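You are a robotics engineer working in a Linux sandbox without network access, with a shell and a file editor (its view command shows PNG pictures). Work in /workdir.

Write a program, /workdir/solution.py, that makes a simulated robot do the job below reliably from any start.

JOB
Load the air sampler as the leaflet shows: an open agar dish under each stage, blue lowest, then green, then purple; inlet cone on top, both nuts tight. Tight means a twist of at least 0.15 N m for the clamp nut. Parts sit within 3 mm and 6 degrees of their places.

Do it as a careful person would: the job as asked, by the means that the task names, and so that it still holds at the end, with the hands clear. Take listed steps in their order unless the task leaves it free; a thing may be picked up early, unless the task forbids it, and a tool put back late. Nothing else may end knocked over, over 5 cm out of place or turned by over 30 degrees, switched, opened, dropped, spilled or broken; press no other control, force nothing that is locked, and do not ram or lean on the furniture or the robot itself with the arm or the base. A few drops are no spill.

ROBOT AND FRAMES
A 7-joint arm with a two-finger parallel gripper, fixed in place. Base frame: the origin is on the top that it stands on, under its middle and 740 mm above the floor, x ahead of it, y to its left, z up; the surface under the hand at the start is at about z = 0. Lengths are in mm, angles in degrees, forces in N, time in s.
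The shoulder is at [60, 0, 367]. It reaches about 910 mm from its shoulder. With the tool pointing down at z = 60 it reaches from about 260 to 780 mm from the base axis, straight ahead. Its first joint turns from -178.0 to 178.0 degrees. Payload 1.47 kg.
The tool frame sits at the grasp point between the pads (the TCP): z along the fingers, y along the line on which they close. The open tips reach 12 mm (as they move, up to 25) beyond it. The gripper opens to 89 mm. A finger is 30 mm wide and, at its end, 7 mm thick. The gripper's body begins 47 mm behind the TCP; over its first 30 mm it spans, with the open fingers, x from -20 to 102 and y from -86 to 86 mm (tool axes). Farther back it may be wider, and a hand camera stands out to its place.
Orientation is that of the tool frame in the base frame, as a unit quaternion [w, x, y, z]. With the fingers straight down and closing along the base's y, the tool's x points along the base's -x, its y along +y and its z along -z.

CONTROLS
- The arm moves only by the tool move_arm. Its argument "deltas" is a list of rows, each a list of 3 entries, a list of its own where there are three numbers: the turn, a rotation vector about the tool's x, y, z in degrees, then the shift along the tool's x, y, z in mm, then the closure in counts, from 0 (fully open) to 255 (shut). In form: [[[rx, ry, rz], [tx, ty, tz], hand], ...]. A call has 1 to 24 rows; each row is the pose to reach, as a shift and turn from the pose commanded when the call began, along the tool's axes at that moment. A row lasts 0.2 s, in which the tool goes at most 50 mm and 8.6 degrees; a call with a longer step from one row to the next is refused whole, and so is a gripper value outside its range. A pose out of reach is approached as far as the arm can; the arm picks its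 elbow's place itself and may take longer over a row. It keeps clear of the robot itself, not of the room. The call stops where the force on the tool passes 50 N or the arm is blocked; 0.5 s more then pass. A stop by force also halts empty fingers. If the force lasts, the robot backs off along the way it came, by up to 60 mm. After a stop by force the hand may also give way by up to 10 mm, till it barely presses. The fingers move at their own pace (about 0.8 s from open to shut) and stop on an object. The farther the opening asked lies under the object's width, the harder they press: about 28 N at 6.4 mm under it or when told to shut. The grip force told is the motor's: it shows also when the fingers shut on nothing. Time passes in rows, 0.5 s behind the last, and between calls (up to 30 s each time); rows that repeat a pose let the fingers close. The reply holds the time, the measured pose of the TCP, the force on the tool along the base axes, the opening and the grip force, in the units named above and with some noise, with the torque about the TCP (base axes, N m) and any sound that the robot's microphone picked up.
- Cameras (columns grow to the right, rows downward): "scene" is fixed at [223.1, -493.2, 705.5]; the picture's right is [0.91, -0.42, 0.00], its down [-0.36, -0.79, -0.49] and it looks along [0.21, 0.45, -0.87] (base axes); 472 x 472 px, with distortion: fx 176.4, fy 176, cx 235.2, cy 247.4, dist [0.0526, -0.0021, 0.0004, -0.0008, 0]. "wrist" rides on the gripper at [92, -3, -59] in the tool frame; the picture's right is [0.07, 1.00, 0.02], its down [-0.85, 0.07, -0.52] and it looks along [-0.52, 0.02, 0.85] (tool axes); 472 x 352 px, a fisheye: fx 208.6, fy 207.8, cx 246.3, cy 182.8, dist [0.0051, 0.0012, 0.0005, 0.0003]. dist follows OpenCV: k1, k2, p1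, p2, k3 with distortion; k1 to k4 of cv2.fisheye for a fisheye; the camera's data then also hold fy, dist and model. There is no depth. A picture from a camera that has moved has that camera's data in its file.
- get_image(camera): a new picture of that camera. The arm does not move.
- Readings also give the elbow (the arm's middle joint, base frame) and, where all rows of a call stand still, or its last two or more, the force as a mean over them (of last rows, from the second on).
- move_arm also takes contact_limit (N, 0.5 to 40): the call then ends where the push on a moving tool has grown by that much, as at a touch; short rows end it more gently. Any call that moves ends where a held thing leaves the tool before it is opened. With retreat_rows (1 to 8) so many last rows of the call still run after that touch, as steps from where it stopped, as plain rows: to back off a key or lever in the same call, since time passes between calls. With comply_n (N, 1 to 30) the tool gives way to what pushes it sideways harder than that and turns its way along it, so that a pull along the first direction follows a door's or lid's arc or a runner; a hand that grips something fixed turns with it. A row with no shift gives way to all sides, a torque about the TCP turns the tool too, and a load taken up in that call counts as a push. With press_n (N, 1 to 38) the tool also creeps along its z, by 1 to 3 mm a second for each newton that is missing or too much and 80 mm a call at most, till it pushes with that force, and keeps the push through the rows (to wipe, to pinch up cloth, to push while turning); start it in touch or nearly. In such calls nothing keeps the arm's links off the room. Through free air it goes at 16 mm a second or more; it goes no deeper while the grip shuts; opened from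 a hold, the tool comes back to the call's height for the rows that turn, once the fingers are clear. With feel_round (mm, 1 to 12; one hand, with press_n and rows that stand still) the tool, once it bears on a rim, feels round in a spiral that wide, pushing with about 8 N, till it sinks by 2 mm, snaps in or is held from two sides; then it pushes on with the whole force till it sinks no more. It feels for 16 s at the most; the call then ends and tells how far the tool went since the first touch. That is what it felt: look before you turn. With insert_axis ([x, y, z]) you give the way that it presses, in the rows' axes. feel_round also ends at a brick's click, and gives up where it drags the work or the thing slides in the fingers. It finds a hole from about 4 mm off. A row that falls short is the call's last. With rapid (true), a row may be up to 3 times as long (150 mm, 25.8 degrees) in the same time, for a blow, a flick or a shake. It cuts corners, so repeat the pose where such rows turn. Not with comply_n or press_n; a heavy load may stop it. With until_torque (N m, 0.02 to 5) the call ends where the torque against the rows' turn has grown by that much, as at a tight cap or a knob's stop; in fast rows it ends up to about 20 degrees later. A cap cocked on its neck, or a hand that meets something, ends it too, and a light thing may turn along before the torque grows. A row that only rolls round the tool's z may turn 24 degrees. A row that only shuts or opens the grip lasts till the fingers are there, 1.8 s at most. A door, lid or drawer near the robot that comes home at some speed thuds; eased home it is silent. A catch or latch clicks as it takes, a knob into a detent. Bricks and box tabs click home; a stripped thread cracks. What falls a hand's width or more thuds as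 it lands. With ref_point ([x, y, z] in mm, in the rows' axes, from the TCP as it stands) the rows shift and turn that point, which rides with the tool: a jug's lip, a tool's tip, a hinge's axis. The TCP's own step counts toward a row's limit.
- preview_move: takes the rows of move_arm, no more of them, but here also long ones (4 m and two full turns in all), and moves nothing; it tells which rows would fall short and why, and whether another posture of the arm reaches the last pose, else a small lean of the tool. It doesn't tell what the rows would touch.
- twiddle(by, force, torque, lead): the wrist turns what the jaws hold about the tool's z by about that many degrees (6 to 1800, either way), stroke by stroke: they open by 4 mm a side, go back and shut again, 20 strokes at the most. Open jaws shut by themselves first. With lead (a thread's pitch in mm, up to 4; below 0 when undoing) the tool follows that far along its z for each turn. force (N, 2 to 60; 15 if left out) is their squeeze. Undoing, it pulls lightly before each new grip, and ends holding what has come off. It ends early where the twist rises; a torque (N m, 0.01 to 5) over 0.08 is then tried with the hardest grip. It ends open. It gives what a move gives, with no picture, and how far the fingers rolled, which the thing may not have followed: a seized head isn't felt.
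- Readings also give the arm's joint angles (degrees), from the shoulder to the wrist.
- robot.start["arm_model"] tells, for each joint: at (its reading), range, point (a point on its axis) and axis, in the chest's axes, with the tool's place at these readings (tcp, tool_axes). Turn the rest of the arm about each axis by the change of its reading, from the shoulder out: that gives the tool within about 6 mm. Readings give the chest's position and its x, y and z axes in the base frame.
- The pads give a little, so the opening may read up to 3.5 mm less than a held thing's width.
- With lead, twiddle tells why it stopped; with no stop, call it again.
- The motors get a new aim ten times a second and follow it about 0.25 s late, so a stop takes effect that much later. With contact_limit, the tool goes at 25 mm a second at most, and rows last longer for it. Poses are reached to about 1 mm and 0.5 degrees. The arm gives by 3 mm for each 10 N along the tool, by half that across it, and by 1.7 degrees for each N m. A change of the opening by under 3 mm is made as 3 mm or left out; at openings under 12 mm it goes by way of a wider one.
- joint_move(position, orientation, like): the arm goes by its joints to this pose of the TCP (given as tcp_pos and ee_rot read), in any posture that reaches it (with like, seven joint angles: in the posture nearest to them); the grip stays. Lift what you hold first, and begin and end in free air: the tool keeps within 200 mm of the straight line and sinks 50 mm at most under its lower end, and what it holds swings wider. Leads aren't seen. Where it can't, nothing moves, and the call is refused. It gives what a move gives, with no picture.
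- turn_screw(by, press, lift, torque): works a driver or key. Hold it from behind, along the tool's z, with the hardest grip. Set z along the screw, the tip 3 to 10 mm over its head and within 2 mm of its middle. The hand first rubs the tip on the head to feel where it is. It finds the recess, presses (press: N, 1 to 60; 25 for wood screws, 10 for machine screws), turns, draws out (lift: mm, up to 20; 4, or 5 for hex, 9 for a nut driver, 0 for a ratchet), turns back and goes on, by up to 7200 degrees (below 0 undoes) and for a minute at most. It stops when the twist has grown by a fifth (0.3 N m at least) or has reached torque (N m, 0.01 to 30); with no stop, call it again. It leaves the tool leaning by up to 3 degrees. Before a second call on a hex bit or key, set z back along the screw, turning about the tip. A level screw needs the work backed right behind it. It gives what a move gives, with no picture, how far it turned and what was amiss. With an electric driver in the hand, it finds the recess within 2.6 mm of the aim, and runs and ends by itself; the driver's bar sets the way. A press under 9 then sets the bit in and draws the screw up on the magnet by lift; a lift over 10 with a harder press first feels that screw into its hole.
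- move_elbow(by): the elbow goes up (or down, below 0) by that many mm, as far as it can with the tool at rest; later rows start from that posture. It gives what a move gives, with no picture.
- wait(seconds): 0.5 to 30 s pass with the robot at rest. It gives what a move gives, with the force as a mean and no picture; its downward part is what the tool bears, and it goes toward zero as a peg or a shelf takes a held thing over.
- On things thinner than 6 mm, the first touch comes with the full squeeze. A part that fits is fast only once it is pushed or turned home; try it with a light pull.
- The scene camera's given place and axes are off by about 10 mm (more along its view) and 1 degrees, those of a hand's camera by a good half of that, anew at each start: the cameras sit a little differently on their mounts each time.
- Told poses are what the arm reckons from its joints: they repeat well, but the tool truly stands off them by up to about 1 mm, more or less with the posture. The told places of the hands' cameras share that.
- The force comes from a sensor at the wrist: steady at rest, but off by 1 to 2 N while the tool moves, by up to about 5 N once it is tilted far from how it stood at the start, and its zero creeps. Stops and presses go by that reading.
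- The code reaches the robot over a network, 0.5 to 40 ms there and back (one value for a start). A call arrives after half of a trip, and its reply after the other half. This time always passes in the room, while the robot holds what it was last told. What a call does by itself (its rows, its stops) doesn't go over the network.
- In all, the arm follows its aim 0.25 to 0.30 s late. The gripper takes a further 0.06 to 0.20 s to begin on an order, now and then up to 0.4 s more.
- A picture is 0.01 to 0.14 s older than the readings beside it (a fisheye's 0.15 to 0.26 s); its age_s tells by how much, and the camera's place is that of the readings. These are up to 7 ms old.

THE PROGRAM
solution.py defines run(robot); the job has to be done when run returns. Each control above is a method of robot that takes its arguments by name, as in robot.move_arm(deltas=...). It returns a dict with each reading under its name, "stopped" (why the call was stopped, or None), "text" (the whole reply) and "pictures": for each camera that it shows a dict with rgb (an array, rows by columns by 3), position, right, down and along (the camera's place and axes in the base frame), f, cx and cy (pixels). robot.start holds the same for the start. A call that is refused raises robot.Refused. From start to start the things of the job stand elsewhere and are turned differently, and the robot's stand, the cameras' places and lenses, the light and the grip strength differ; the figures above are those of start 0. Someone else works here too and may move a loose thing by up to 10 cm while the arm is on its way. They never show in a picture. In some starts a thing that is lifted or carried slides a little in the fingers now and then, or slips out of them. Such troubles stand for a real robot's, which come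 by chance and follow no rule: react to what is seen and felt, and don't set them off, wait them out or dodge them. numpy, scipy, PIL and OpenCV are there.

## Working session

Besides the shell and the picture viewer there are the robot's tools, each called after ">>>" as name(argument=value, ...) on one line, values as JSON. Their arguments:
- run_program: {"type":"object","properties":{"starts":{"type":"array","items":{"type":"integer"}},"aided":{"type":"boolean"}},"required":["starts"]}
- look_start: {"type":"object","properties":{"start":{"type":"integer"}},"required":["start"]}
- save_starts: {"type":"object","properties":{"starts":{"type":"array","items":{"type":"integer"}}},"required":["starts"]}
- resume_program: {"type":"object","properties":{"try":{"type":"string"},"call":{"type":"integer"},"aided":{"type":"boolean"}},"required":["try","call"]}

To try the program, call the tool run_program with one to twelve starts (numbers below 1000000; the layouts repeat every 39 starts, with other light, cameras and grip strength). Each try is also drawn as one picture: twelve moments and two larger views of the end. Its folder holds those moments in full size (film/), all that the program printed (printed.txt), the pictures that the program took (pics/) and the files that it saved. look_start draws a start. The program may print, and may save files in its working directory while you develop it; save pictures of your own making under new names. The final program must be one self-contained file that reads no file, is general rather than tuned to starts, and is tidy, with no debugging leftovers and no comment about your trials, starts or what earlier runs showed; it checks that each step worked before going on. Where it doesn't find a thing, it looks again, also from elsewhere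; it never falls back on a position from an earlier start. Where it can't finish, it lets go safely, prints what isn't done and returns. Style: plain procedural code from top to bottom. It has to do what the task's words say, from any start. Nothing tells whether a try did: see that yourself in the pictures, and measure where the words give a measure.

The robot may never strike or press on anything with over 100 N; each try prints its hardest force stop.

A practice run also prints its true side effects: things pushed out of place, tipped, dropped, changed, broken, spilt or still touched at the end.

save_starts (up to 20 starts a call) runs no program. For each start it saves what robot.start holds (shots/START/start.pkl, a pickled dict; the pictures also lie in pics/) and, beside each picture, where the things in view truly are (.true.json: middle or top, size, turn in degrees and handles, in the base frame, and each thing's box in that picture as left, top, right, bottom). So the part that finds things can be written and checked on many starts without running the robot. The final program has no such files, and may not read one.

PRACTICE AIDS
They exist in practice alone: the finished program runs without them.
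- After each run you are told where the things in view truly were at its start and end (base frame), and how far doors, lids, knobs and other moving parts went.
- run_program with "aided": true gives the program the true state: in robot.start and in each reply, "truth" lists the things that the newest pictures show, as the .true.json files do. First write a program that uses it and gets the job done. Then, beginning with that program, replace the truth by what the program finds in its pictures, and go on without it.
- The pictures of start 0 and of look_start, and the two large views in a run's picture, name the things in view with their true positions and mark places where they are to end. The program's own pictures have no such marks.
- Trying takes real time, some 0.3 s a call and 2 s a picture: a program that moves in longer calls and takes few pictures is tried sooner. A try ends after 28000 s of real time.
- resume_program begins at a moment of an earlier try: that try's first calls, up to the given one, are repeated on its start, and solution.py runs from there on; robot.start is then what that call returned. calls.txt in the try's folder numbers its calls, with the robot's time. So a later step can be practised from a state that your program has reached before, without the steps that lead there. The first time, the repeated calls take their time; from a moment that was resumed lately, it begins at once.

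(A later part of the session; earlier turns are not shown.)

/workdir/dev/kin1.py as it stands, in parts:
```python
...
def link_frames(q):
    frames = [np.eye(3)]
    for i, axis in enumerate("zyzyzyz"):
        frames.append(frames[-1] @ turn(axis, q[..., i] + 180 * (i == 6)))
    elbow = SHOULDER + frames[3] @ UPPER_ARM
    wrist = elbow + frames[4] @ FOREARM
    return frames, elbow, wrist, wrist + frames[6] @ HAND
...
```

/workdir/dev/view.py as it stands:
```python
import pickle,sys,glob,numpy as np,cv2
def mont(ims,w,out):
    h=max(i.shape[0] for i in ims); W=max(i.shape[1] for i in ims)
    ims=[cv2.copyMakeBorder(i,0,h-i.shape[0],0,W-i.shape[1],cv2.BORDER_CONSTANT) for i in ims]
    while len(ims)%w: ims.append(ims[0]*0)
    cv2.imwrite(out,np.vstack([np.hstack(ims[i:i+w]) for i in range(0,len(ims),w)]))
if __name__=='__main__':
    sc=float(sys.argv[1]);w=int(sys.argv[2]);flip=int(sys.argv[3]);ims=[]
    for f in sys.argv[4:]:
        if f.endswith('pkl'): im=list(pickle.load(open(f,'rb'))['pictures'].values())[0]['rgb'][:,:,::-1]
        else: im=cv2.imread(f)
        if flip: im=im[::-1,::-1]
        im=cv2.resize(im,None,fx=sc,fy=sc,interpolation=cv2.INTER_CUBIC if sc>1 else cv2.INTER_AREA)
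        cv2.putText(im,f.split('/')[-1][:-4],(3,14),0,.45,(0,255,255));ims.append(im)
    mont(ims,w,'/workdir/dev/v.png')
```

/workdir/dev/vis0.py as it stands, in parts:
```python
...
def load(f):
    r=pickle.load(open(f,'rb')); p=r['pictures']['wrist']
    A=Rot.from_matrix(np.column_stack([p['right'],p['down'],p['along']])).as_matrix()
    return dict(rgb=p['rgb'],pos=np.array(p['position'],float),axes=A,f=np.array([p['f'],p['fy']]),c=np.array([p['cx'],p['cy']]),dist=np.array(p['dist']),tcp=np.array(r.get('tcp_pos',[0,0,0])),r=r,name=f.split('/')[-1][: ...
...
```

View /workdir/start0/pics/000_scene.png

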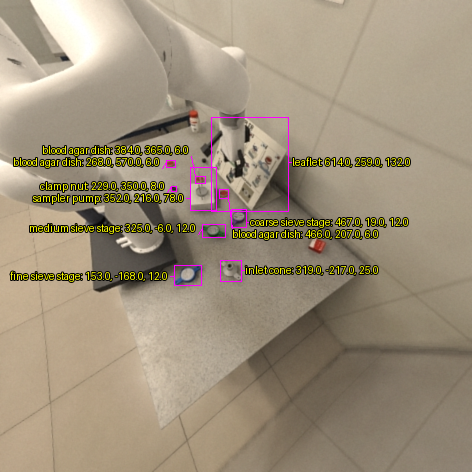

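View /workdir/start0/pics/000_wrist.png

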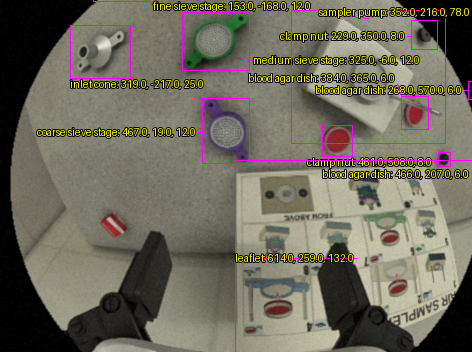

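View /workdir/dev/layouts0.png

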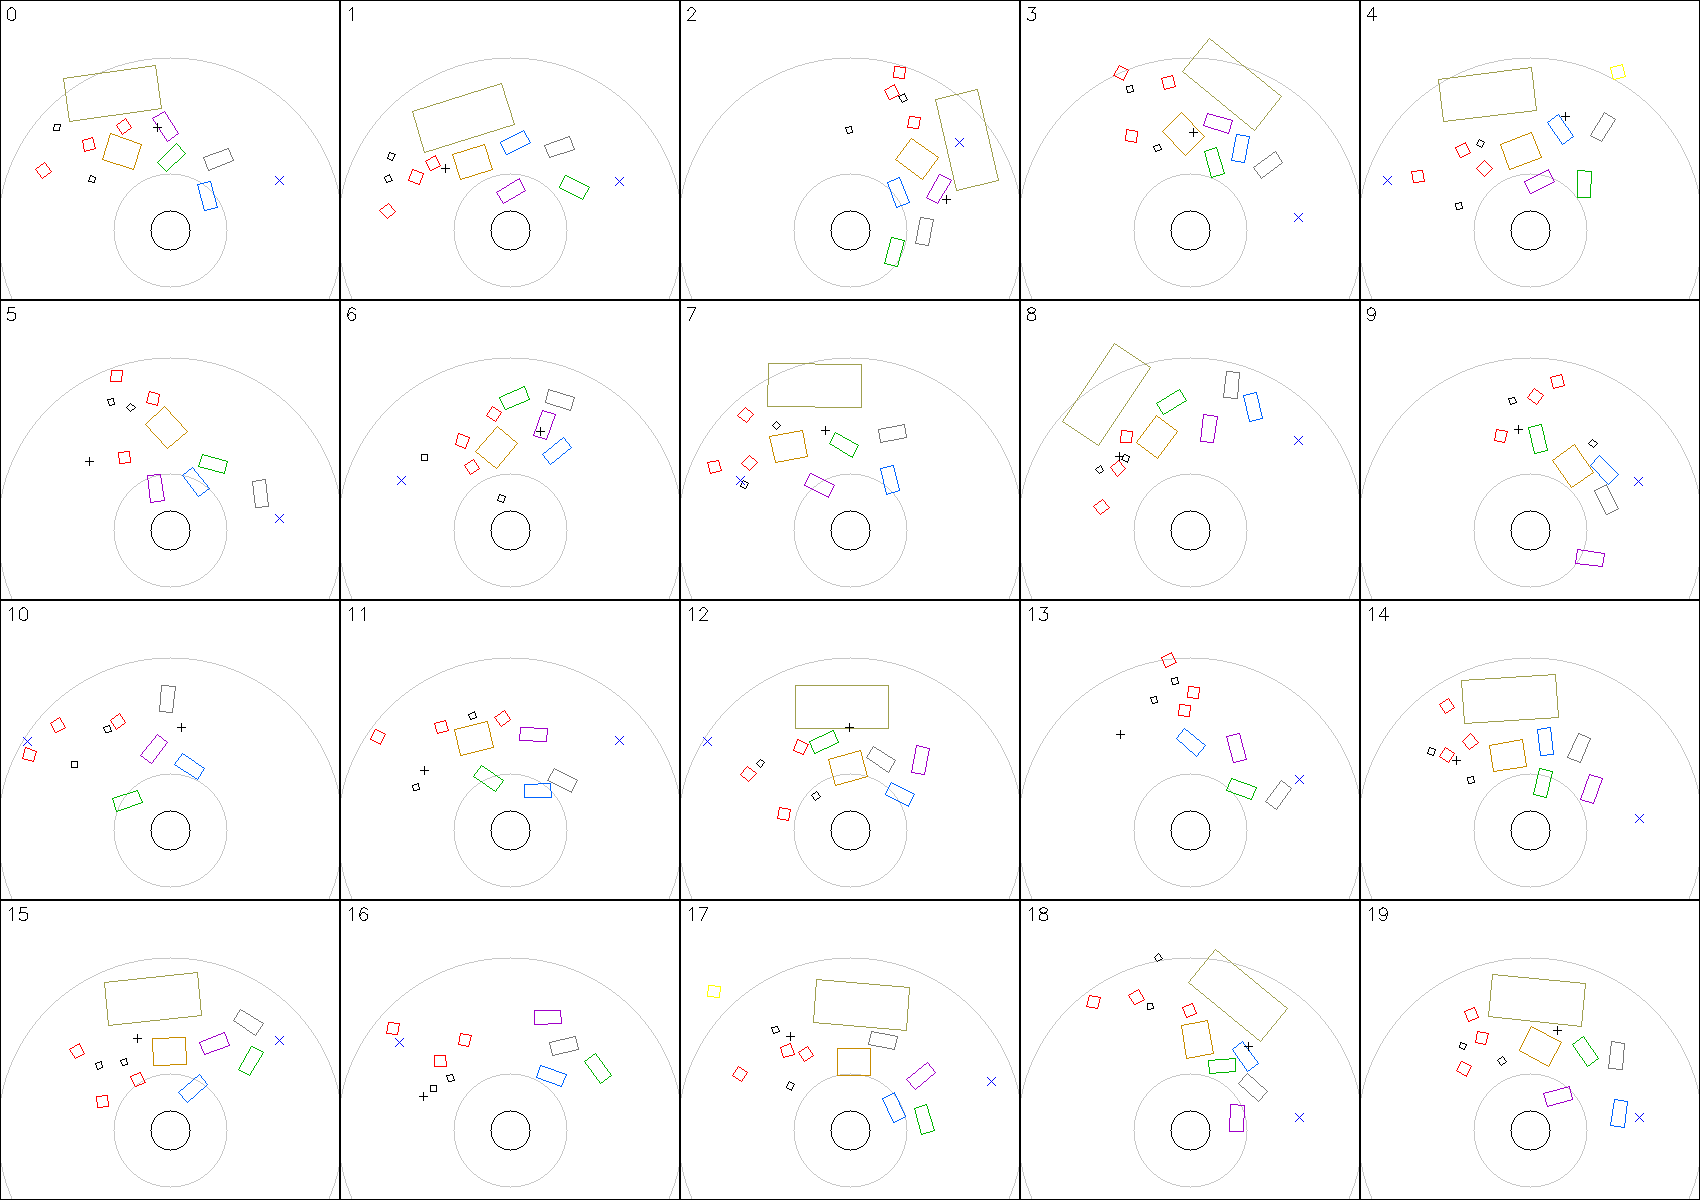

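View /workdir/dev/layouts1.png

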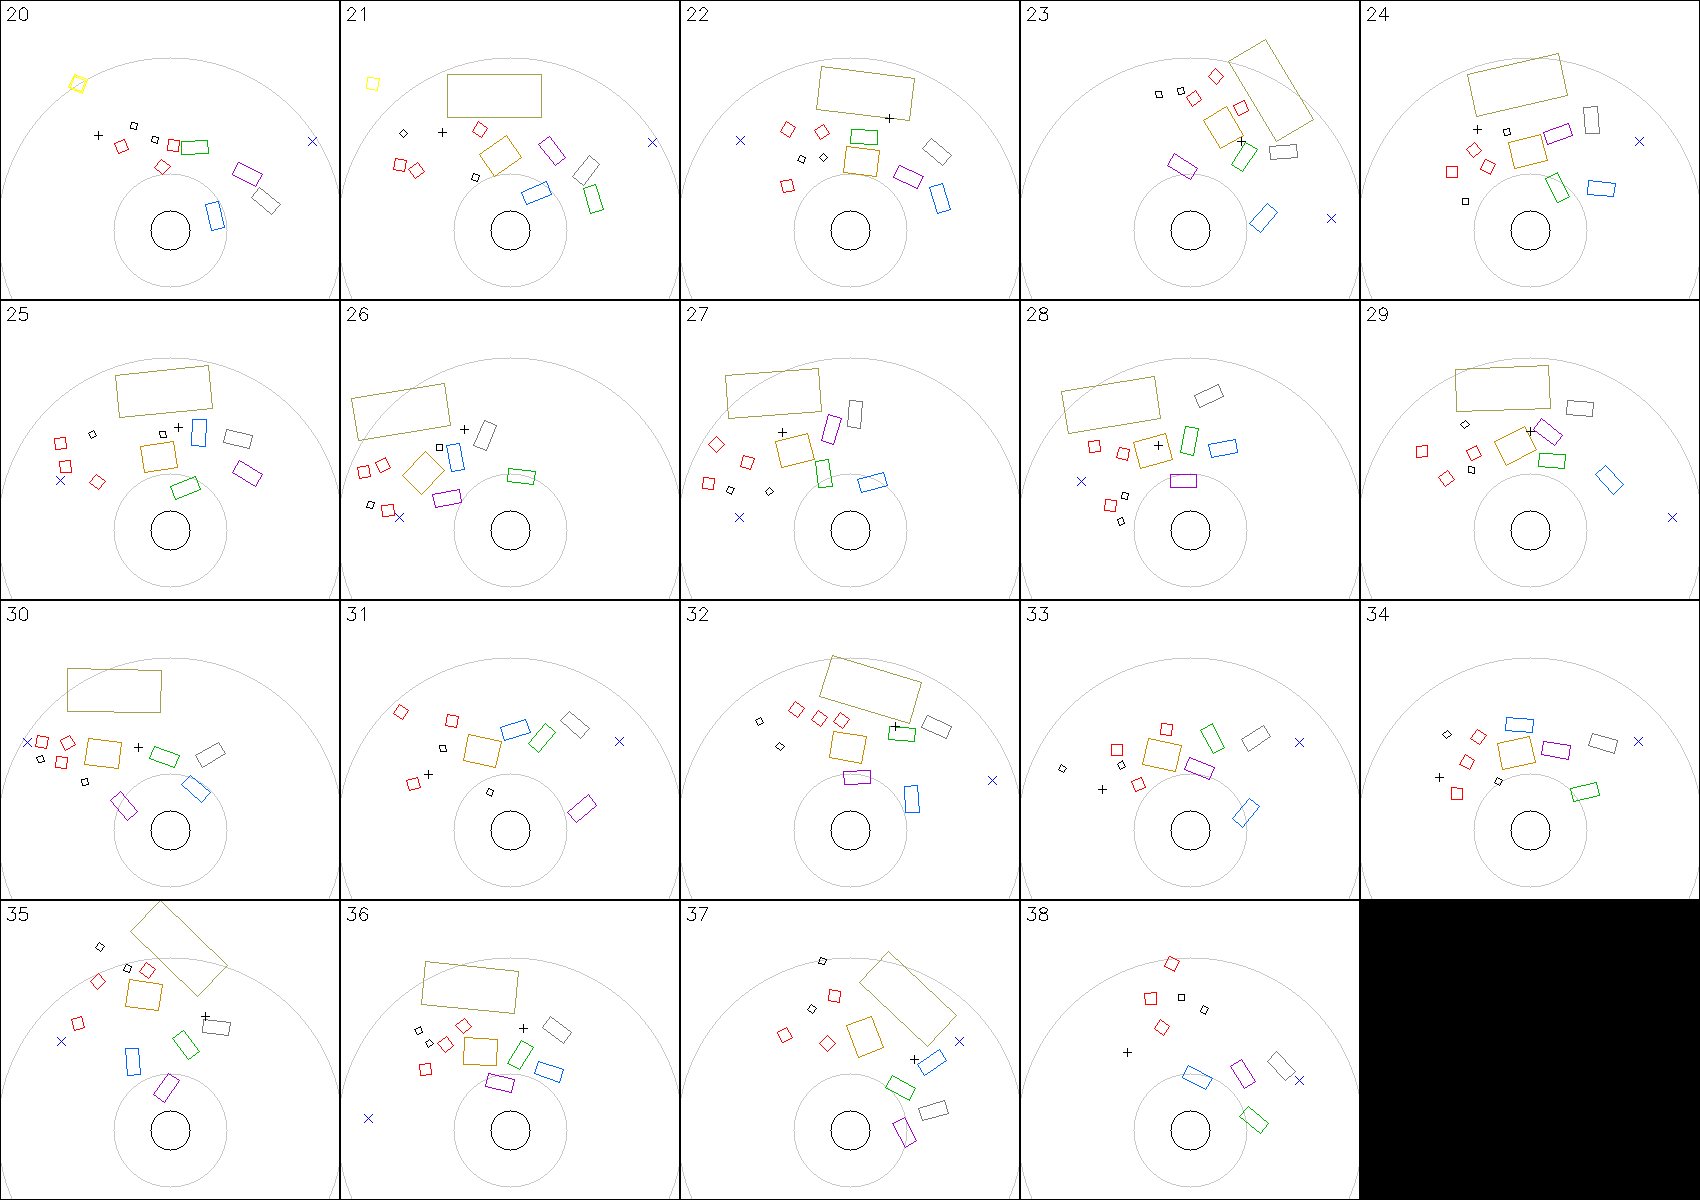

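```bash
cd /workdir && cat dev/m1.py dev/m2.py dev/m3.py dev/m4.py dev/m5.py; ls runs/006_start0 runs/005_start0 | head -150; cat shots/0/pics/000_wrist.true.json | head -60
```

```text
from metro import *
V=get('stage')
def stage(x,cam):
    c=np.array([x['x'],x['y']]); a=x['a']; u=np.array([np.cos(np.radians(a)),np.sin(np.radians(a))]); w=u[::-1]*[-1,1]
    C=[circ(c,x['R'],x['top']),circ(c,x['Ri'],x['top']),near(c,x['Ri'],x['sieve'],cam,True,50),near(c,x['R'],x['bot'],cam)]
    for s in (1,-1):
        e=c+s*u*x['E']; C+=[circ(e,x['rh'],x['ez'],n=16),circ(e,x['re'],x['ez'],a+90-90*s-100,a+90-90*s+100,20),near(e,x['re'],x['eb'],cam,n=8)]
        for t in(1,-1): C.append(seg(np.r_[c+s*u*31+t*w*x['w'],x['ez']],np.r_[c+s*u*43+t*w*x['w'],x['ez']],6))
    return C
x=fit(stage,dict(x=325,y=-6,a=134,R=30,Ri=26,top=24,sieve=21,bot=0,E=50,rh=3.7,re=10,ez=20,eb=10,w=8),V)
show(stage,x,[V[i] for i in(1,2,3,4,8,9)])
from metro import *
V=get('pump')
def pump(x,cam):
    c=np.array([x['x'],x['y']]); a=x['a']; u=np.array([np.cos(np.radians(a)),np.sin(np.radians(a))]); w=u[::-1]*[-1,1]
    K=[np.r_[c+u*i*x['L']+w*j*x['W'],x['H']] for i,j in((1,1),(1,-1),(-1,-1),(-1,1))]
    C=[seg(K[i],K[i-1]) for i in range(4)]
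    c=c+u*x['du']+w*x['dw']
    C+=[circ(c,x['R'],x['top']),circ(c,x['Ri'],x['top']),near(c,x['Ri'],x['floor'],cam,True,50),near(c,x['R'],x['bot'],cam)]
    for s in (1,-1):
        e=c+s*u*x['E']+w*x['rw']; C+=sil(e,x['rr'],x['bot'],135,cam,30)+sil(e,x['rt'],140,155,cam,8)+[near(e,x['rt'],x['tip'],cam,True,60,6)]
    return C
x=fit(pump,dict(x=352,y=216,a=-108,L=74,W=59,H=49,du=0,dw=5,R=30,Ri=26,top=60,floor=56,bot=50,E=50,rr=3,rt=3,tip=156,rw=0),V,searches=(8,6,5,4,3,2,2,1.5))
show(pump,x,[V[i] for i in(0,1,5,8,9,13)])
from metro import *
def cone(x,cam):
    c=np.array([x['x'],x['y']]); a=x['a']; u=np.array([np.cos(np.radians(a)),np.sin(np.radians(a))]); w=u[::-1]*[-1,1]
    C=[circ(c,x['Rt'],x['top']),circ(c,x['Ri'],x['top']),near(c,x['R'],x['sk'],cam,span=110),near(c,x['R'],x['bot'],cam),near(c,x['Rt'],x['neck'],cam)]+sil(c,x['Rt'],28,49,cam)
    for s in (1,-1):
        e=c+s*u*x['E']; C+=[circ(e,x['rh'],x['ez'],n=16),circ(e,x['re'],x['ez'],a+90-90*s-100,a+90-90*s+100,20)]
        for t in(1,-1): C.append(seg(np.r_[c+s*u*31+t*w*x['w'],x['ez']],np.r_[c+s*u*43+t*w*x['w'],x['ez']],6))
    return C
V=get('cone')
x=fit(cone,dict(x=319,y=-217,a=111,R=30,Rt=13,Ri=10,top=50,sk=8,neck=24,bot=0,E=50,rh=3.5,re=10,ez=8,w=8.8),V,searches=(2,2,1.5,1.5,1.5))
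show(cone,x,[V[i] for i in(2,6,8,10,12)],360,5); A=cv2.imread('v.png')
def nut(x,cam):
    c=np.array([x['x'],x['y']])
    return [circ(c,x['R'],x['top']),circ(c,x['rh'],x['top'],n=16),near(c,x['R'],x['kb'],cam),near(c,x['hub'],x['bot'],cam,span=30,n=6)]+sil(c,x['Rs'],7,16,cam)
V=get('nut')
x=fit(nut,dict(x=229,y=350,R=13,Rs=13,top=17,rh=3,kb=5,hub=8,bot=0),V,searches=(2,2,1.5,1.5,1.5))
for v in V: v['rgb']=(255*(v['rgb']/255.)**.6/1.3).astype(np.uint8)
show(nut,x,[V[i] for i in(0,1,2,4,7)],360,5); B=cv2.imread('v.png')
V=[load(f) for f in sorted(glob.glob('../runs/004_start0/s*_dish.pkl'))]
def dish(x,cam):
    c=np.array([x['x'],x['y']])
    return [circ(c,x['R'],x['top']),near(c,x['Ri'],x['top'],cam,span=70),near(c,x['Ri'],x['agar'],cam,True,span=70),near(c,x['R'],x['bot'],cam)]
x=fit(dish,dict(x=268,y=570,R=25,Ri=23.5,top=13,agar=5,bot=0),V,searches=(2,2,1.5,1.5,1.5))
show(dish,x,[V[i] for i in(0,1,2,4,7)],360,5); C=cv2.imread('v.png')
V=get('pump')
def rod(x,cam,ss=(1,-1)):
    c=np.array([x['x'],x['y']]); a=x['a']; u=np.array([np.cos(np.radians(a)),np.sin(np.radians(a))]); C=[]
    for s in ss: C+=sil(c+s*u*x['E'],x['r'],x['z0'],156,cam,40)+[circ(c+s*u*x['E'],x['r'],156,n=10)]
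    return C
x=fit(rod,dict(x=352.23,y=215.84,a=-107.96,E=50,r=3,z0=50),V,free=['x','y','a','E','r'],searches=(2,2,1.5,1.5,1.5))
x['z0']=135
show(lambda x,c:rod(x,c,(1,)),x,[V[i] for i in(5,6,7,8,9)],360,5); D=cv2.imread('v.png')
cv2.imwrite('v.png',np.vstack([A,B,C,D]))
from vis0 import *
from view import mont
ims=[]
for f in sorted(glob.glob('../runs/005_start0/s*grip*.pkl')):
    r=pickle.load(open(f,'rb')); p=r['pictures']['scene']; R=quatR(r['ee_rot']); t=np.array(r['tcp_pos'])
    side=('155' in f) or ('335' in f)
    a,z=np.meshgrid(np.arange(-130,130,.45),np.arange(-200,40,.45))
    P=(np.stack([a,0*a,z],-1) if side else np.stack([0*a,a,z],-1))@R.T+t
    Q=(P-p['position'])@np.column_stack([p['right'],p['down'],p['along']])
    uv=cv2.projectPoints(Q.reshape(-1,3),np.zeros(3),np.zeros(3),np.array([[p['f'],0,p['cx']],[0,p['fy'],p['cy']],[0,0,1]]),p['dist'])[0].reshape(*a.shape,2).astype(np.float32)
    im=cv2.remap(p['rgb'][...,::-1],uv[...,0],uv[...,1],cv2.INTER_CUBIC); im=(255*(im/255.)**.7).astype(np.uint8)
    for k in range(-120,121,20):
        x=int((k+130)/.45); im[::4,x]=(0,255,0); cv2.putText(im,str(k),(x-10,10),0,.35,(0,0,255))
    for k in range(-180,40,20):
        y=int((k+200)/.45); im[y,::4]=(0,255,0); cv2.putText(im,str(k),(0,y),0,.35,(0,0,255))
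    ims.append(im); print(f,R.T@(p['position']-t),r['opening'])
mont(ims,3,'v.png')
from metro import *
get('pump')
def orth(v,z,x0,x1,y0,y1,res=1):
    Y,X=np.meshgrid(np.arange(y1,y0,-res),np.arange(x1,x0,-res)); uv=project(v,np.stack([X,Y,X*0+z],-1)).astype(np.float32)
    im=cv2.remap(v['rgb'][...,::-1],uv[...,0],uv[...,1],cv2.INTER_CUBIC); im=(255*(im/255.)**.6).astype(np.uint8)
    for k in range(y0,y1,50): j=min(int((y1-k)/res),im.shape[1]-1); im[::4,j]=(0,255,0); cv2.putText(im,str(k),(j-10,10),0,.35,(0,0,255))
    for k in range(x0,x1,50): j=min(int((x1-k)/res),im.shape[0]-1); im[j,::4]=(0,255,0); cv2.putText(im,str(k),(0,j),0,.35,(0,0,255))
    return im
V=[load(f) for f in sorted(glob.glob('../runs/004_start0/s*_base.pkl'))]
W=V+get('pump')[:2]+get('pump')[11:]+get('cone')
def plate(x,cam):
    K=[(x['x1'],x['y1']),(x['x1'],x['y0']),(-20,x['y0']),(-20,x['y1'])]
    return [seg([*K[i],z],[*K[j],z]) for i,j in((0,1),(1,2),(3,0)) for z in(x['top'],x['bot'])]
x=fit(plate,dict(x1=130,y0=-130,y1=200,top=100,bot=70),V,searches=(10,8,6,4,3,2))
mont([orth(V[i],100,-200,250,-250,350) for i in(0,1,2,3,4)]+[orth(V[2],0,-200,250,-250,350)],3,'v.png')
L=[load(f) for f in sorted(glob.glob('../runs/003_start0/s*_leaf.pkl'))]+get('pump')[:5]
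def leaf(x,cam):
    u=np.array([np.cos(np.radians(8)),np.sin(np.radians(8))]); w=u[::-1]*[-1,1]; c=np.array([614,259])
    K=[[*(c+u*x['u0']+w*x['w']),x['z0']],[*(c+u*x['u0']-w*x['w']),x['z0']],[*(c+u*x['u1']-w*x['w']),x['z1']],[*(c+u*x['u1']+w*x['w']),x['z1']]]
    return [seg(K[i],K[i-1],40) for i in range(4)]
x=fit(leaf,dict(u0=-96,u1=96,w=210,z0=2,z1=265),L,searches=(10,8,6,4,3,2))
runs/005_start0:
calls.txt
film
film.png
pics
printed.txt
s000_cone.pkl
s001_cone.pkl
s002_cone.pkl
s003_cone.pkl
s004_cone.pkl
s005_cone.pkl
s006_cone.pkl
s007_cone.pkl
s008_cone.pkl
s009_cone.pkl
s010_cone.pkl
s011_cone.pkl
s012_cone.pkl
s013_cone.pkl
s014_back.pkl
s015_back.pkl
s016_back.pkl
s017_back.pkl
s018_back.pkl
s019_back.pkl
s020_back.pkl
s021_back.pkl
s022_back.pkl
s023_back.pkl
s024_back.pkl
s025_back.pkl
s026_stage.pkl
s027_stage.pkl
s028_stage.pkl
s029_stage.pkl
s030_stage.pkl
s031_stage.pkl
s032_stage.pkl
s033_stage.pkl
s034_stage.pkl
s035_stage.pkl
s036_stage.pkl
s037_pump.pkl
s038_pump.pkl
s039_pump.pkl
s040_pump.pkl
s041_pump.pkl
s042_pump.pkl
s043_pump.pkl
s044_pump.pkl
s045_pump.pkl
s046_pump.pkl
s047_pump.pkl
s048_pump.pkl
s049_pump.pkl
s050_pump.pkl
s051_pump.pkl
s052_pump.pkl
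s053_nut.pkl
s054_nut.pkl
s055_nut.pkl
s056_nut.pkl
s057_nut.pkl
s058_nut.pkl
s059_nut.pkl
s060_nut.pkl
s061_dish.pkl
s062_dish.pkl
s063_dish.pkl
s064_dish.pkl
s065_dish.pkl
s066_dish.pkl
s067_dish.pkl
s068_dish.pkl
s069_grip155.pkl
s070_grip65.pkl
s071_grip65.pkl
s072_grip65.pkl
s073_grip245.pkl
s074_grip335.pkl
solution.py

runs/006_start0:
calls.txt
film
film.png
pics
printed.txt
s000_dish_grip.pkl
s001_dish_up.pkl
s002_dish_over.pkl
s003_dish_in.pkl
s004_dish_done.pkl
s005_stage_grip.pkl
s006_stage_up.pkl
s007_stage_over.pkl
s008_stage_on.pkl
s009_stage_in.pkl
s010_stage_done.pkl
s011_dish_grip.pkl
s012_dish_up.pkl
s013_dish_over.pkl
s014_dish_in.pkl
s015_dish_done.pkl
s016_stage_grip.pkl
s017_stage_up.pkl
s018_stage_over.pkl
s019_stage_on.pkl
s020_stage_over.pkl
s021_stage_on.pkl
s022_stage_over.pkl
s023_stage_on.pkl
s024_stage_over.pkl
s025_stage_on.pkl
s026_stage_over.pkl
s027_stage_on.pkl
s028_stage_in.pkl
s029_stage_done.pkl
s030_dish_grip.pkl
s031_dish_up.pkl
s032_dish_over.pkl
s033_dish_in.pkl
s034_dish_done.pkl
s035_stage_grip.pkl
s036_stage_up.pkl
s037_stage_over.pkl
s038_stage_on.pkl
s039_stage_in.pkl
s040_stage_done.pkl
s041_stage_grip.pkl
s042_stage_up.pkl
s043_stage_over.pkl
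s044_stage_on.pkl
s045_stage_in.pkl
s046_stage_done.pkl
s047_nut_grip.pkl
s048_nut_up.pkl
s049_nut_over.pkl
s050_nut_on.pkl
s051_nut_turned.pkl
s052_nut_turned.pkl
s053_nut_turned.pkl
s054_nut_turned.pkl
solution.py
{"time_s": 0.0, "things": [{"name": "blood agar dish", "centre": [466.0, 207.0, 6.0], "size": [50.0, 50.0, 13.0], "yaw": -144.0, "tilt": 0, "foot_top_z": [0.0, 13.0], "box": [322, 125, 352, 156]}, {"name": "fine sieve stage", "centre": [153.0, -168.0, 12.0], "size": [120.0, 60.0, 24.0], "yaw": 15.0, "tilt": 0, "foot_top_z": [0.0, 24.0], "box": [93, -42, 149, 1]}, {"name": "blood agar dish", "centre": [268.0, 570.0, 6.0], "size": [50.0, 50.0, 13.0], "yaw": -140.0, "tilt": 0, "foot_top_z": [0.0, 13.0], "box": [468, 81, 476, 99]}, {"name": "medium sieve stage", "centre": [325.0, -6.0, 12.0], "size": [120.0, 60.0, 24.0], "yaw": 134.0, "tilt": 0, "foot_top_z": [0.0, 24.0], "box": [182, 12, 249, 70]}, {"name": "blood agar dish", "centre": [384.0, 365.0, 6.0], "size": [50.0, 50.0, 13.0], "yaw": -75.0, "tilt": 0, "foot_top_z": [0.0, 13.0], "box": [401, 96, 428, 129]}, {"name": "coarse sieve stage", "centre": [467.0, 19.0, 12.0], "size": [120.0, 60.0, 24.0], "yaw": 33.0, "tilt": 0, "foot_top_z": [0.0, 24.0], "box": [202, 98, 249, 163]}, {"name": "inlet cone", "centre": [319.0, -217.0, 25.0], "size": [120.0, 60.0, 50.0], "yaw": 111.0, "tilt": 0, "foot_top_z": [0.0, 50.0], "box": [70, 25, 130, 78]}, {"name": "clamp nut", "centre": [461.0, 508.0, 8.0], "size": [27.0, 27.0, 17.0], "yaw": 85.0, "tilt": 0, "foot_top_z": [0.0, 17.0], "box": [438, 152, 450, 166]}, {"name": "clamp nut", "centre": [229.0, 350.0, 8.0], "size": [27.0, 27.0, 17.0], "yaw": -16.0, "tilt": 0, "foot_top_z": [0.0, 17.0], "box": [411, 20, 437, 49]}, {"name": "sampler pump", "centre": [352.0, 216.0, 78.0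], "size": [150.0, 120.0, 156.0], "yaw": -108.0, "tilt": 0, "foot_top_z": [0.0, 156.0], "box": [291, 10, 445, 143]}, {"name": "leaflet", "centre": [614.0, 259.0, 132.0], "size": [420.0, 193.0, 265.0], "yaw": -82.0, "tilt": 0, "foot_top_z": [0.0, 265.0], "box": [235, 160, 479, 357]}]}
```

```bash
cd /workdir && R=runs/006_start0; python3 dev/view.py 1 4 0 $R/s000* $R/s001* $R/s002* $R/s004* $R/s005* $R/s006* $R/s007* $R/s010* $R/s013* $R/s037* $R/s040* $R/s042* $R/s043* $R/s048* $R/s049* $R/s054*; sed -n '/def run/,$p' $R/solution.py
```

```text
def run(robot):
    init(robot); init_arm(robot.start)
    move(robot,[420,0,400])
    P=np.array([352.22,215.86]); Y=252.1; u=rz(Y)[:2,0]; w=rz(Y)[:2,1]
    jmove(robot,[352,216,330],down(Y))
    def dish(c,lev,yaw):
        pick(robot,c,yaw,23+5.5,50,'dish'); jmove(robot,[*P,260],down(Y)); z=58+24*lev+28.5
        move(robot,[*P,z+10],step=20); fine(robot,[*P,z+10],down(Y)); tr(robot,'dish_over')
        move(robot,S['p']-[0,0,14],step=2,contact_limit=3); tr(robot,'dish_in'); move(robot,hand=round(cnt(62)),hold=3); move(robot,[*P,200],step=20); tr(robot,'dish_done')
    def stage(c,yaw,lev,offs,zg=21+5,wd=60,ear=7):
        pick(robot,c,yaw,zg,wd,'stage'); jmove(robot,[*P,260],down(Y)); z=156-ear+zg
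        for o in offs:
            q=P+u*o[0]+w*o[1]
            move(robot,[*q,z+4],step=20); fine(robot,[*q,z+4],down(Y)); tr(robot,'stage_over')
            r=move(robot,S['p']-[0,0,18],step=2,contact_limit=5); print('OFFSET',o,brief(r),'depth',z-r['tcp_pos'][2]); tr(robot,'stage_on')
        r=move(robot,[*S['p'][:2],62+24*lev+zg-4],step=4,contact_limit=6); print('SEAT',brief(r),62+24*lev+zg); tr(robot,'stage_in'); move(robot,hand=round(cnt(wd+12)),hold=3); move(robot,[*P,230],step=20); tr(robot,'stage_done')
    dish([384,365],0,230)
    stage([153,-168],195,0,[(0,0)])
    t=[t for t in robot.get_image(camera='scene')['truth'] if t['name'].startswith('blood') and t['centre'][1]>400][0]
    move(robot,[300,300,260]);move(robot,[*t['centre'][:2],100]); move(robot,[*t['centre'][:2],50])
    t=[t for t in robot.get_image(camera='wrist')['truth'] if t['name'].startswith('blood') and t['centre'][1]>400][0]
    dish(t['centre'][:2],1,230)
    stage([324.85,-6.23],134.1,1,[(0,.8),(0,1.3),(0,1.8),(0,2.5),(0,0)])
    dish([466,207],2,342)
    stage([467,19],213,2,[(0,0)])
    stage([318.8,-217.2],110.8,3,[(0,0)],zg=25+28,wd=25,ear=0)
    q=P+50*u
    pick(robot,[229.5,349.8],230,25+7,27,'nut'); jmove(robot,[*q,260],down(Y-90)); z=156+32
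    move(robot,[*q,z+4],step=20); fine(robot,[*q,z+4],down(Y-90)); tr(robot,'nut_over')
    r=move(robot,S['p']-[0,0,12],step=1.5,contact_limit=4); print('NUT',brief(r)); tr(robot,'nut_on')
    for k in range(4):
        r=robot.twiddle(by=1800,lead=1,torque=.25); print(r['text']); tr(robot,'nut_turned')
    print(' '*3000)
```

View /workdir/dev/v.png

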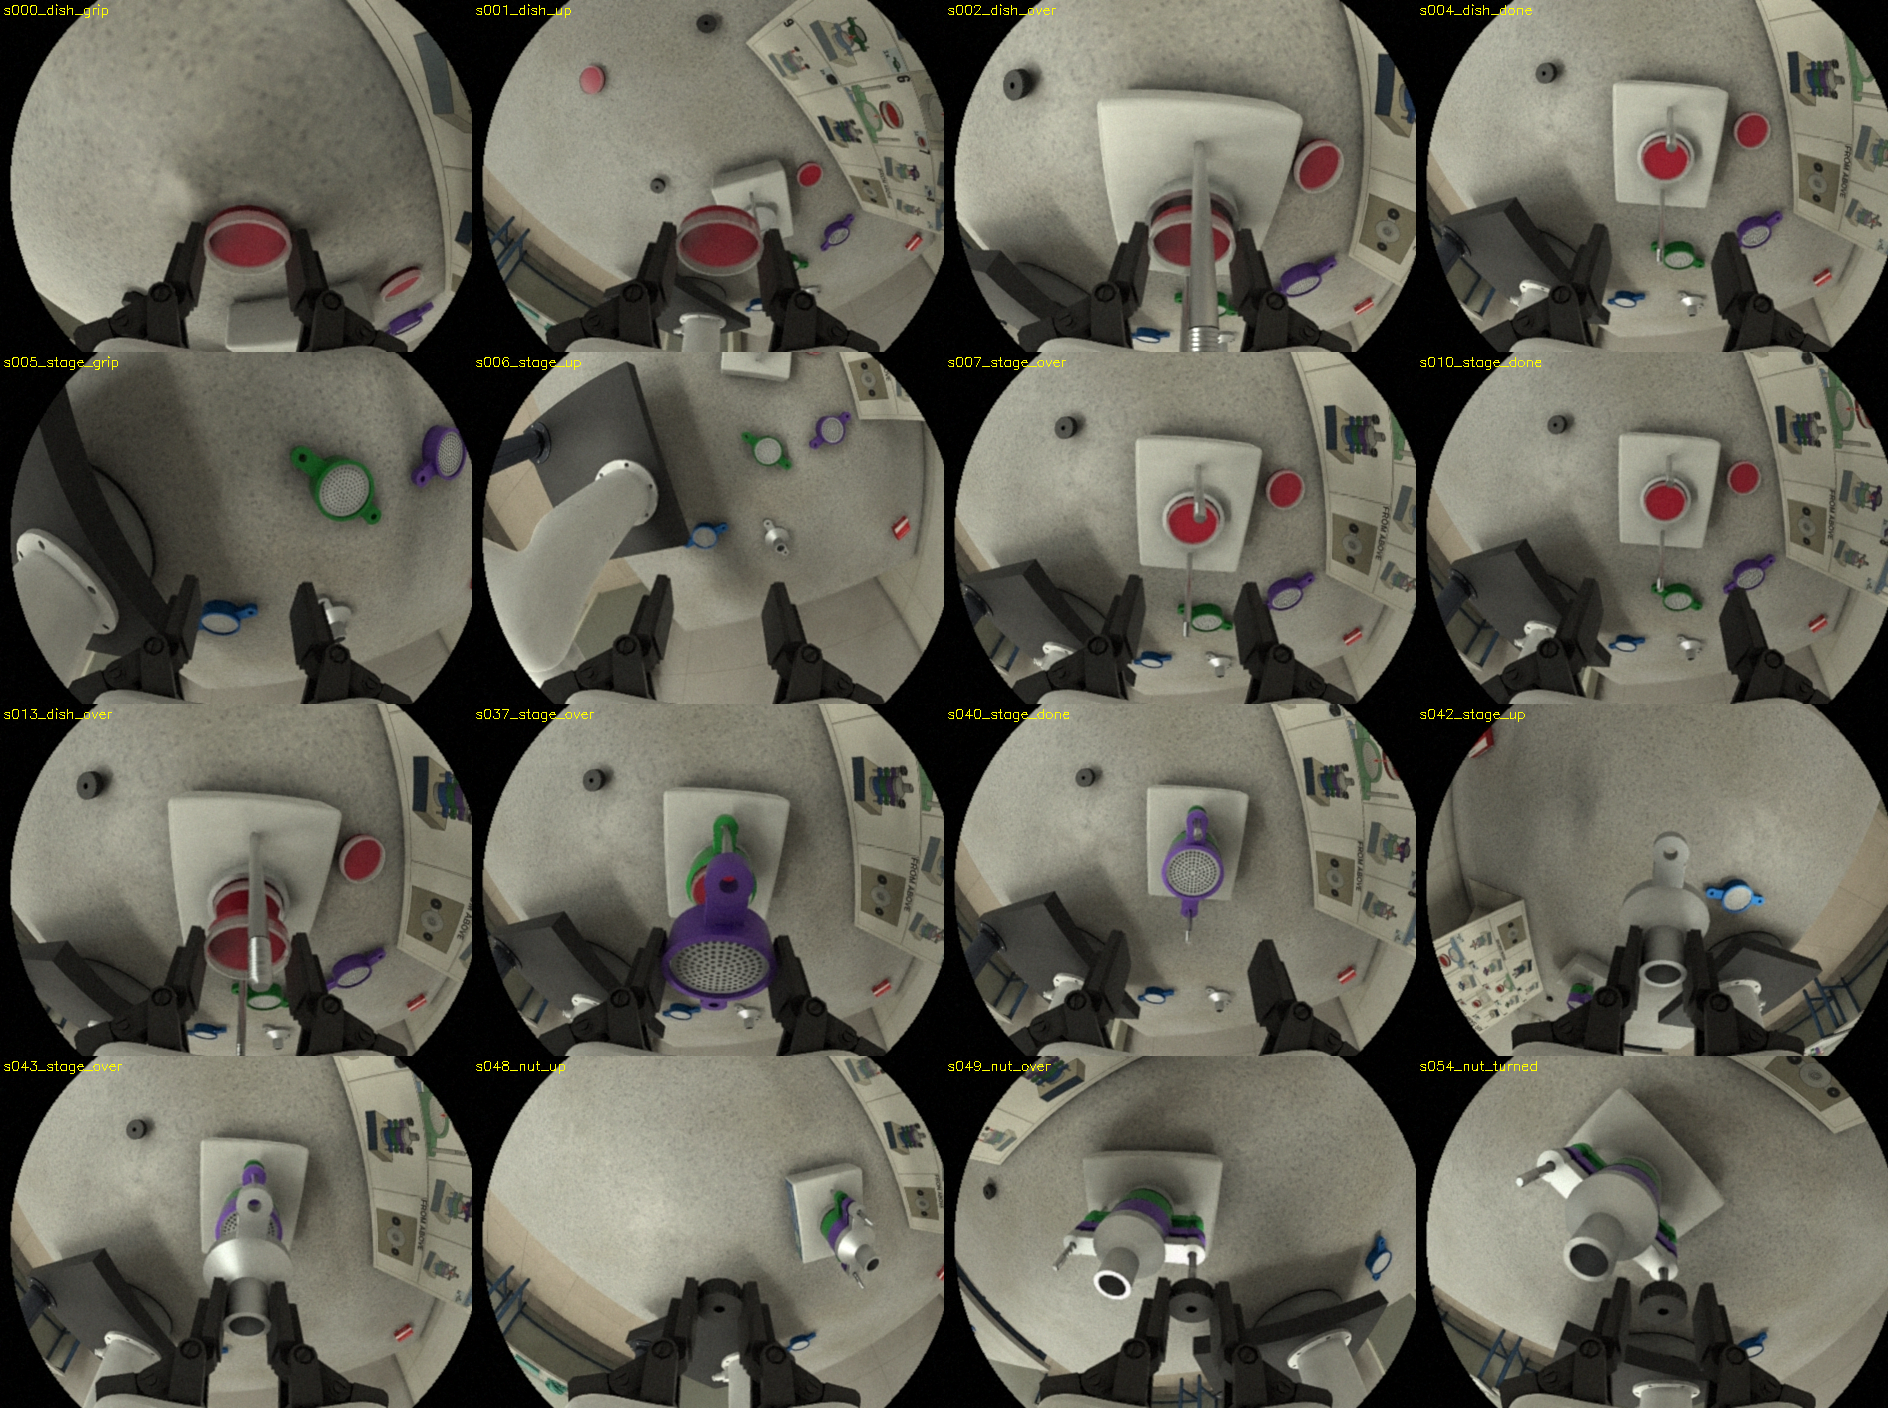

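```bash
cd /workdir && df -h . | tail -1; du -sh runs/*; ls runs/006_start0/pics | head -5; ls runs/006_start0/pics | wc -l; cat runs/006_start0/pics/$(ls runs/006_start0/pics | grep json | sed -n 5p); echo; python3 - <<'E'
import pickle,numpy as np
exec(open('dev/kin1.py').read())
for s in range(0,39,3):
    d=pickle.load(open(f'shots/{s}/start.pkl','rb'))
    q=np.array(d['joint angles']); f,e,w,t=link_frames(q); p=d['pictures']['wrist']
    from scipy.spatial.transform import Rotation as Rot
    R=Rot.from_quat(d['ee_rot'],scalar_first=True).as_matrix()
    print(s,(t-d['tcp_pos']).round(1),(R.T@(np.array(p['position'])-d['tcp_pos'])).round(1),(R.T@p['along']).round(2),(R.T@p['right']).round(2),p['f'],p['cx'],p['cy'],p['rgb'].shape)
print(d.keys(), p.keys())
r=pickle.load(open('runs/006_start0/s037_stage_over.pkl','rb')); print(r['truth'][:3])
E
```

```text
/dev/vda        252G  1.7G   80G   3% /
26M	runs/003_start0
50M	runs/004_start0
60M	runs/005_start0
45M	runs/006_start0
3.5M	runs/007_start0
000_scene.json
000_scene.png
000_wrist.json
000_wrist.png
011_wrist.json
118
{"position": [378.0, 304.1, 155.2], "right": [0.9699, -0.2427, -0.0182], "down": [-0.1968, -0.8258, 0.5285], "along": [-0.1433, -0.509, -0.8488], "f": 208.6, "cx": 246.3, "cy": 182.8, "fy": 207.8, "dist": [0.0051, 0.0012, 0.0005, 0.0003], "model": "fisheye", "age_s": 0.22}
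0 [ 0.1 -0.2 -0.1] [ 92.   -3.  -59.7] [-0.52  0.02  0.85] [0.07 1.   0.02] 208.6 246.3 182.8 (352, 472, 3)
3 [ 0.2 -0.3 -0.2] [ 86.5   1.2 -63.4] [-0.53 -0.05  0.84] [-0.08  1.    0.  ] 229.7 237.8 172.5 (352, 472, 3)
6 [0.2 0.3 0.2] [ 91.6  -3.4 -62.1] [-0.48  0.01  0.88] [0.08 1.   0.03] 211.2 232.1 186.6 (352, 472, 3)
9 [ 0.2 -0.3  0.1] [ 90.2   4.8 -62.4] [-0.54 -0.05  0.84] [0.03 1.   0.08] 219.6 228.1 176.6 (352, 472, 3)
12 [ 0.1 -0.6  0.1] [ 85.8   3.  -58.9] [-0.57  0.    0.82] [-0.05  1.   -0.04] 206.4 235.7 171.8 (352, 472, 3)
15 [-0.1 -0.1 -0.1] [ 87.3   3.2 -63.6] [-0.47  0.02  0.88] [ 0.04  1.   -0.  ] 214.6 231.5 174.9 (352, 472, 3)
18 [-0.2 -0.  -0.4] [ 83.8   4.4 -56.5] [-0.49 -0.04  0.87] [-0.05  1.    0.02] 201.5 229.9 175.6 (352, 472, 3)
21 [-0.3  0.3  0.3] [ 89.2  -5.1 -61. ] [-0.58  0.06  0.81] [-0.05  0.99 -0.11] 212.9 225.0 171.1 (352, 472, 3)
24 [ 0.1 -0.4 -0.1] [ 85.6   4.8 -59.1] [-0.52  0.01  0.86] [-0.08  1.   -0.06] 222.9 236.1 175.1 (352, 472, 3)
27 [-0.3  0.3 -0.5] [ 91.7   1.  -59.1] [-0.51 -0.05  0.86] [0.   1.   0.06] 203.8 237.8 165.5 (352, 472, 3)
30 [0.1 0.2 0.2] [ 91.6  -4.9 -63.2] [-0.58  0.01  0.82] [-0.    1.   -0.01] 218.9 237.5 185.2 (352, 472, 3)
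33 [-0.1  0.4  0.7] [ 91.3   5.6 -63. ] [-0.56  0.04  0.83] [0.1  0.99 0.02] 213.2 236.5 167.5 (352, 472, 3)
36 [-0.1  0.5 -0.4] [ 89.8  -6.  -61. ] [-0.52  0.05  0.85] [-0.01  1.   -0.06] 216.7 234.1 186.3 (352, 472, 3)
dict_keys(['stopped', 'text', 'time', 'tcp_pos', 'ee_rot', 'wrist_force', 'moment', 'opening', 'grasp_force', 'joint angles', 'elbow', 'chest position', 'chest axes', 'pictures', 'arm_model']) dict_keys(['position', 'right', 'down', 'along', 'f', 'cx', 'cy', 'fy', 'dist', 'model', 'age_s', 'rgb'])
[{'name': 'blood agar dish', 'centre': [352.0, 215.0, 93.0], 'size': [50.0, 50.0, 13.0], 'yaw': 125.0, 'tilt': 0, 'foot_top_z': [86.0, 100.0]}, {'name': 'fine sieve stage', 'centre': [153.0, -168.0, 12.0], 'size': [120.0, 60.0, 24.0], 'yaw': 15.0, 'tilt': 0, 'foot_top_z': [0.0, 24.0]}, {'name': 'blood agar dish', 'centre': [351.0, 215.0, 77.0], 'size': [50.0, 50.0, 13.0], 'yaw': -118.0, 'tilt': 0, 'foot_top_z': [71.0, 84.0]}]
```

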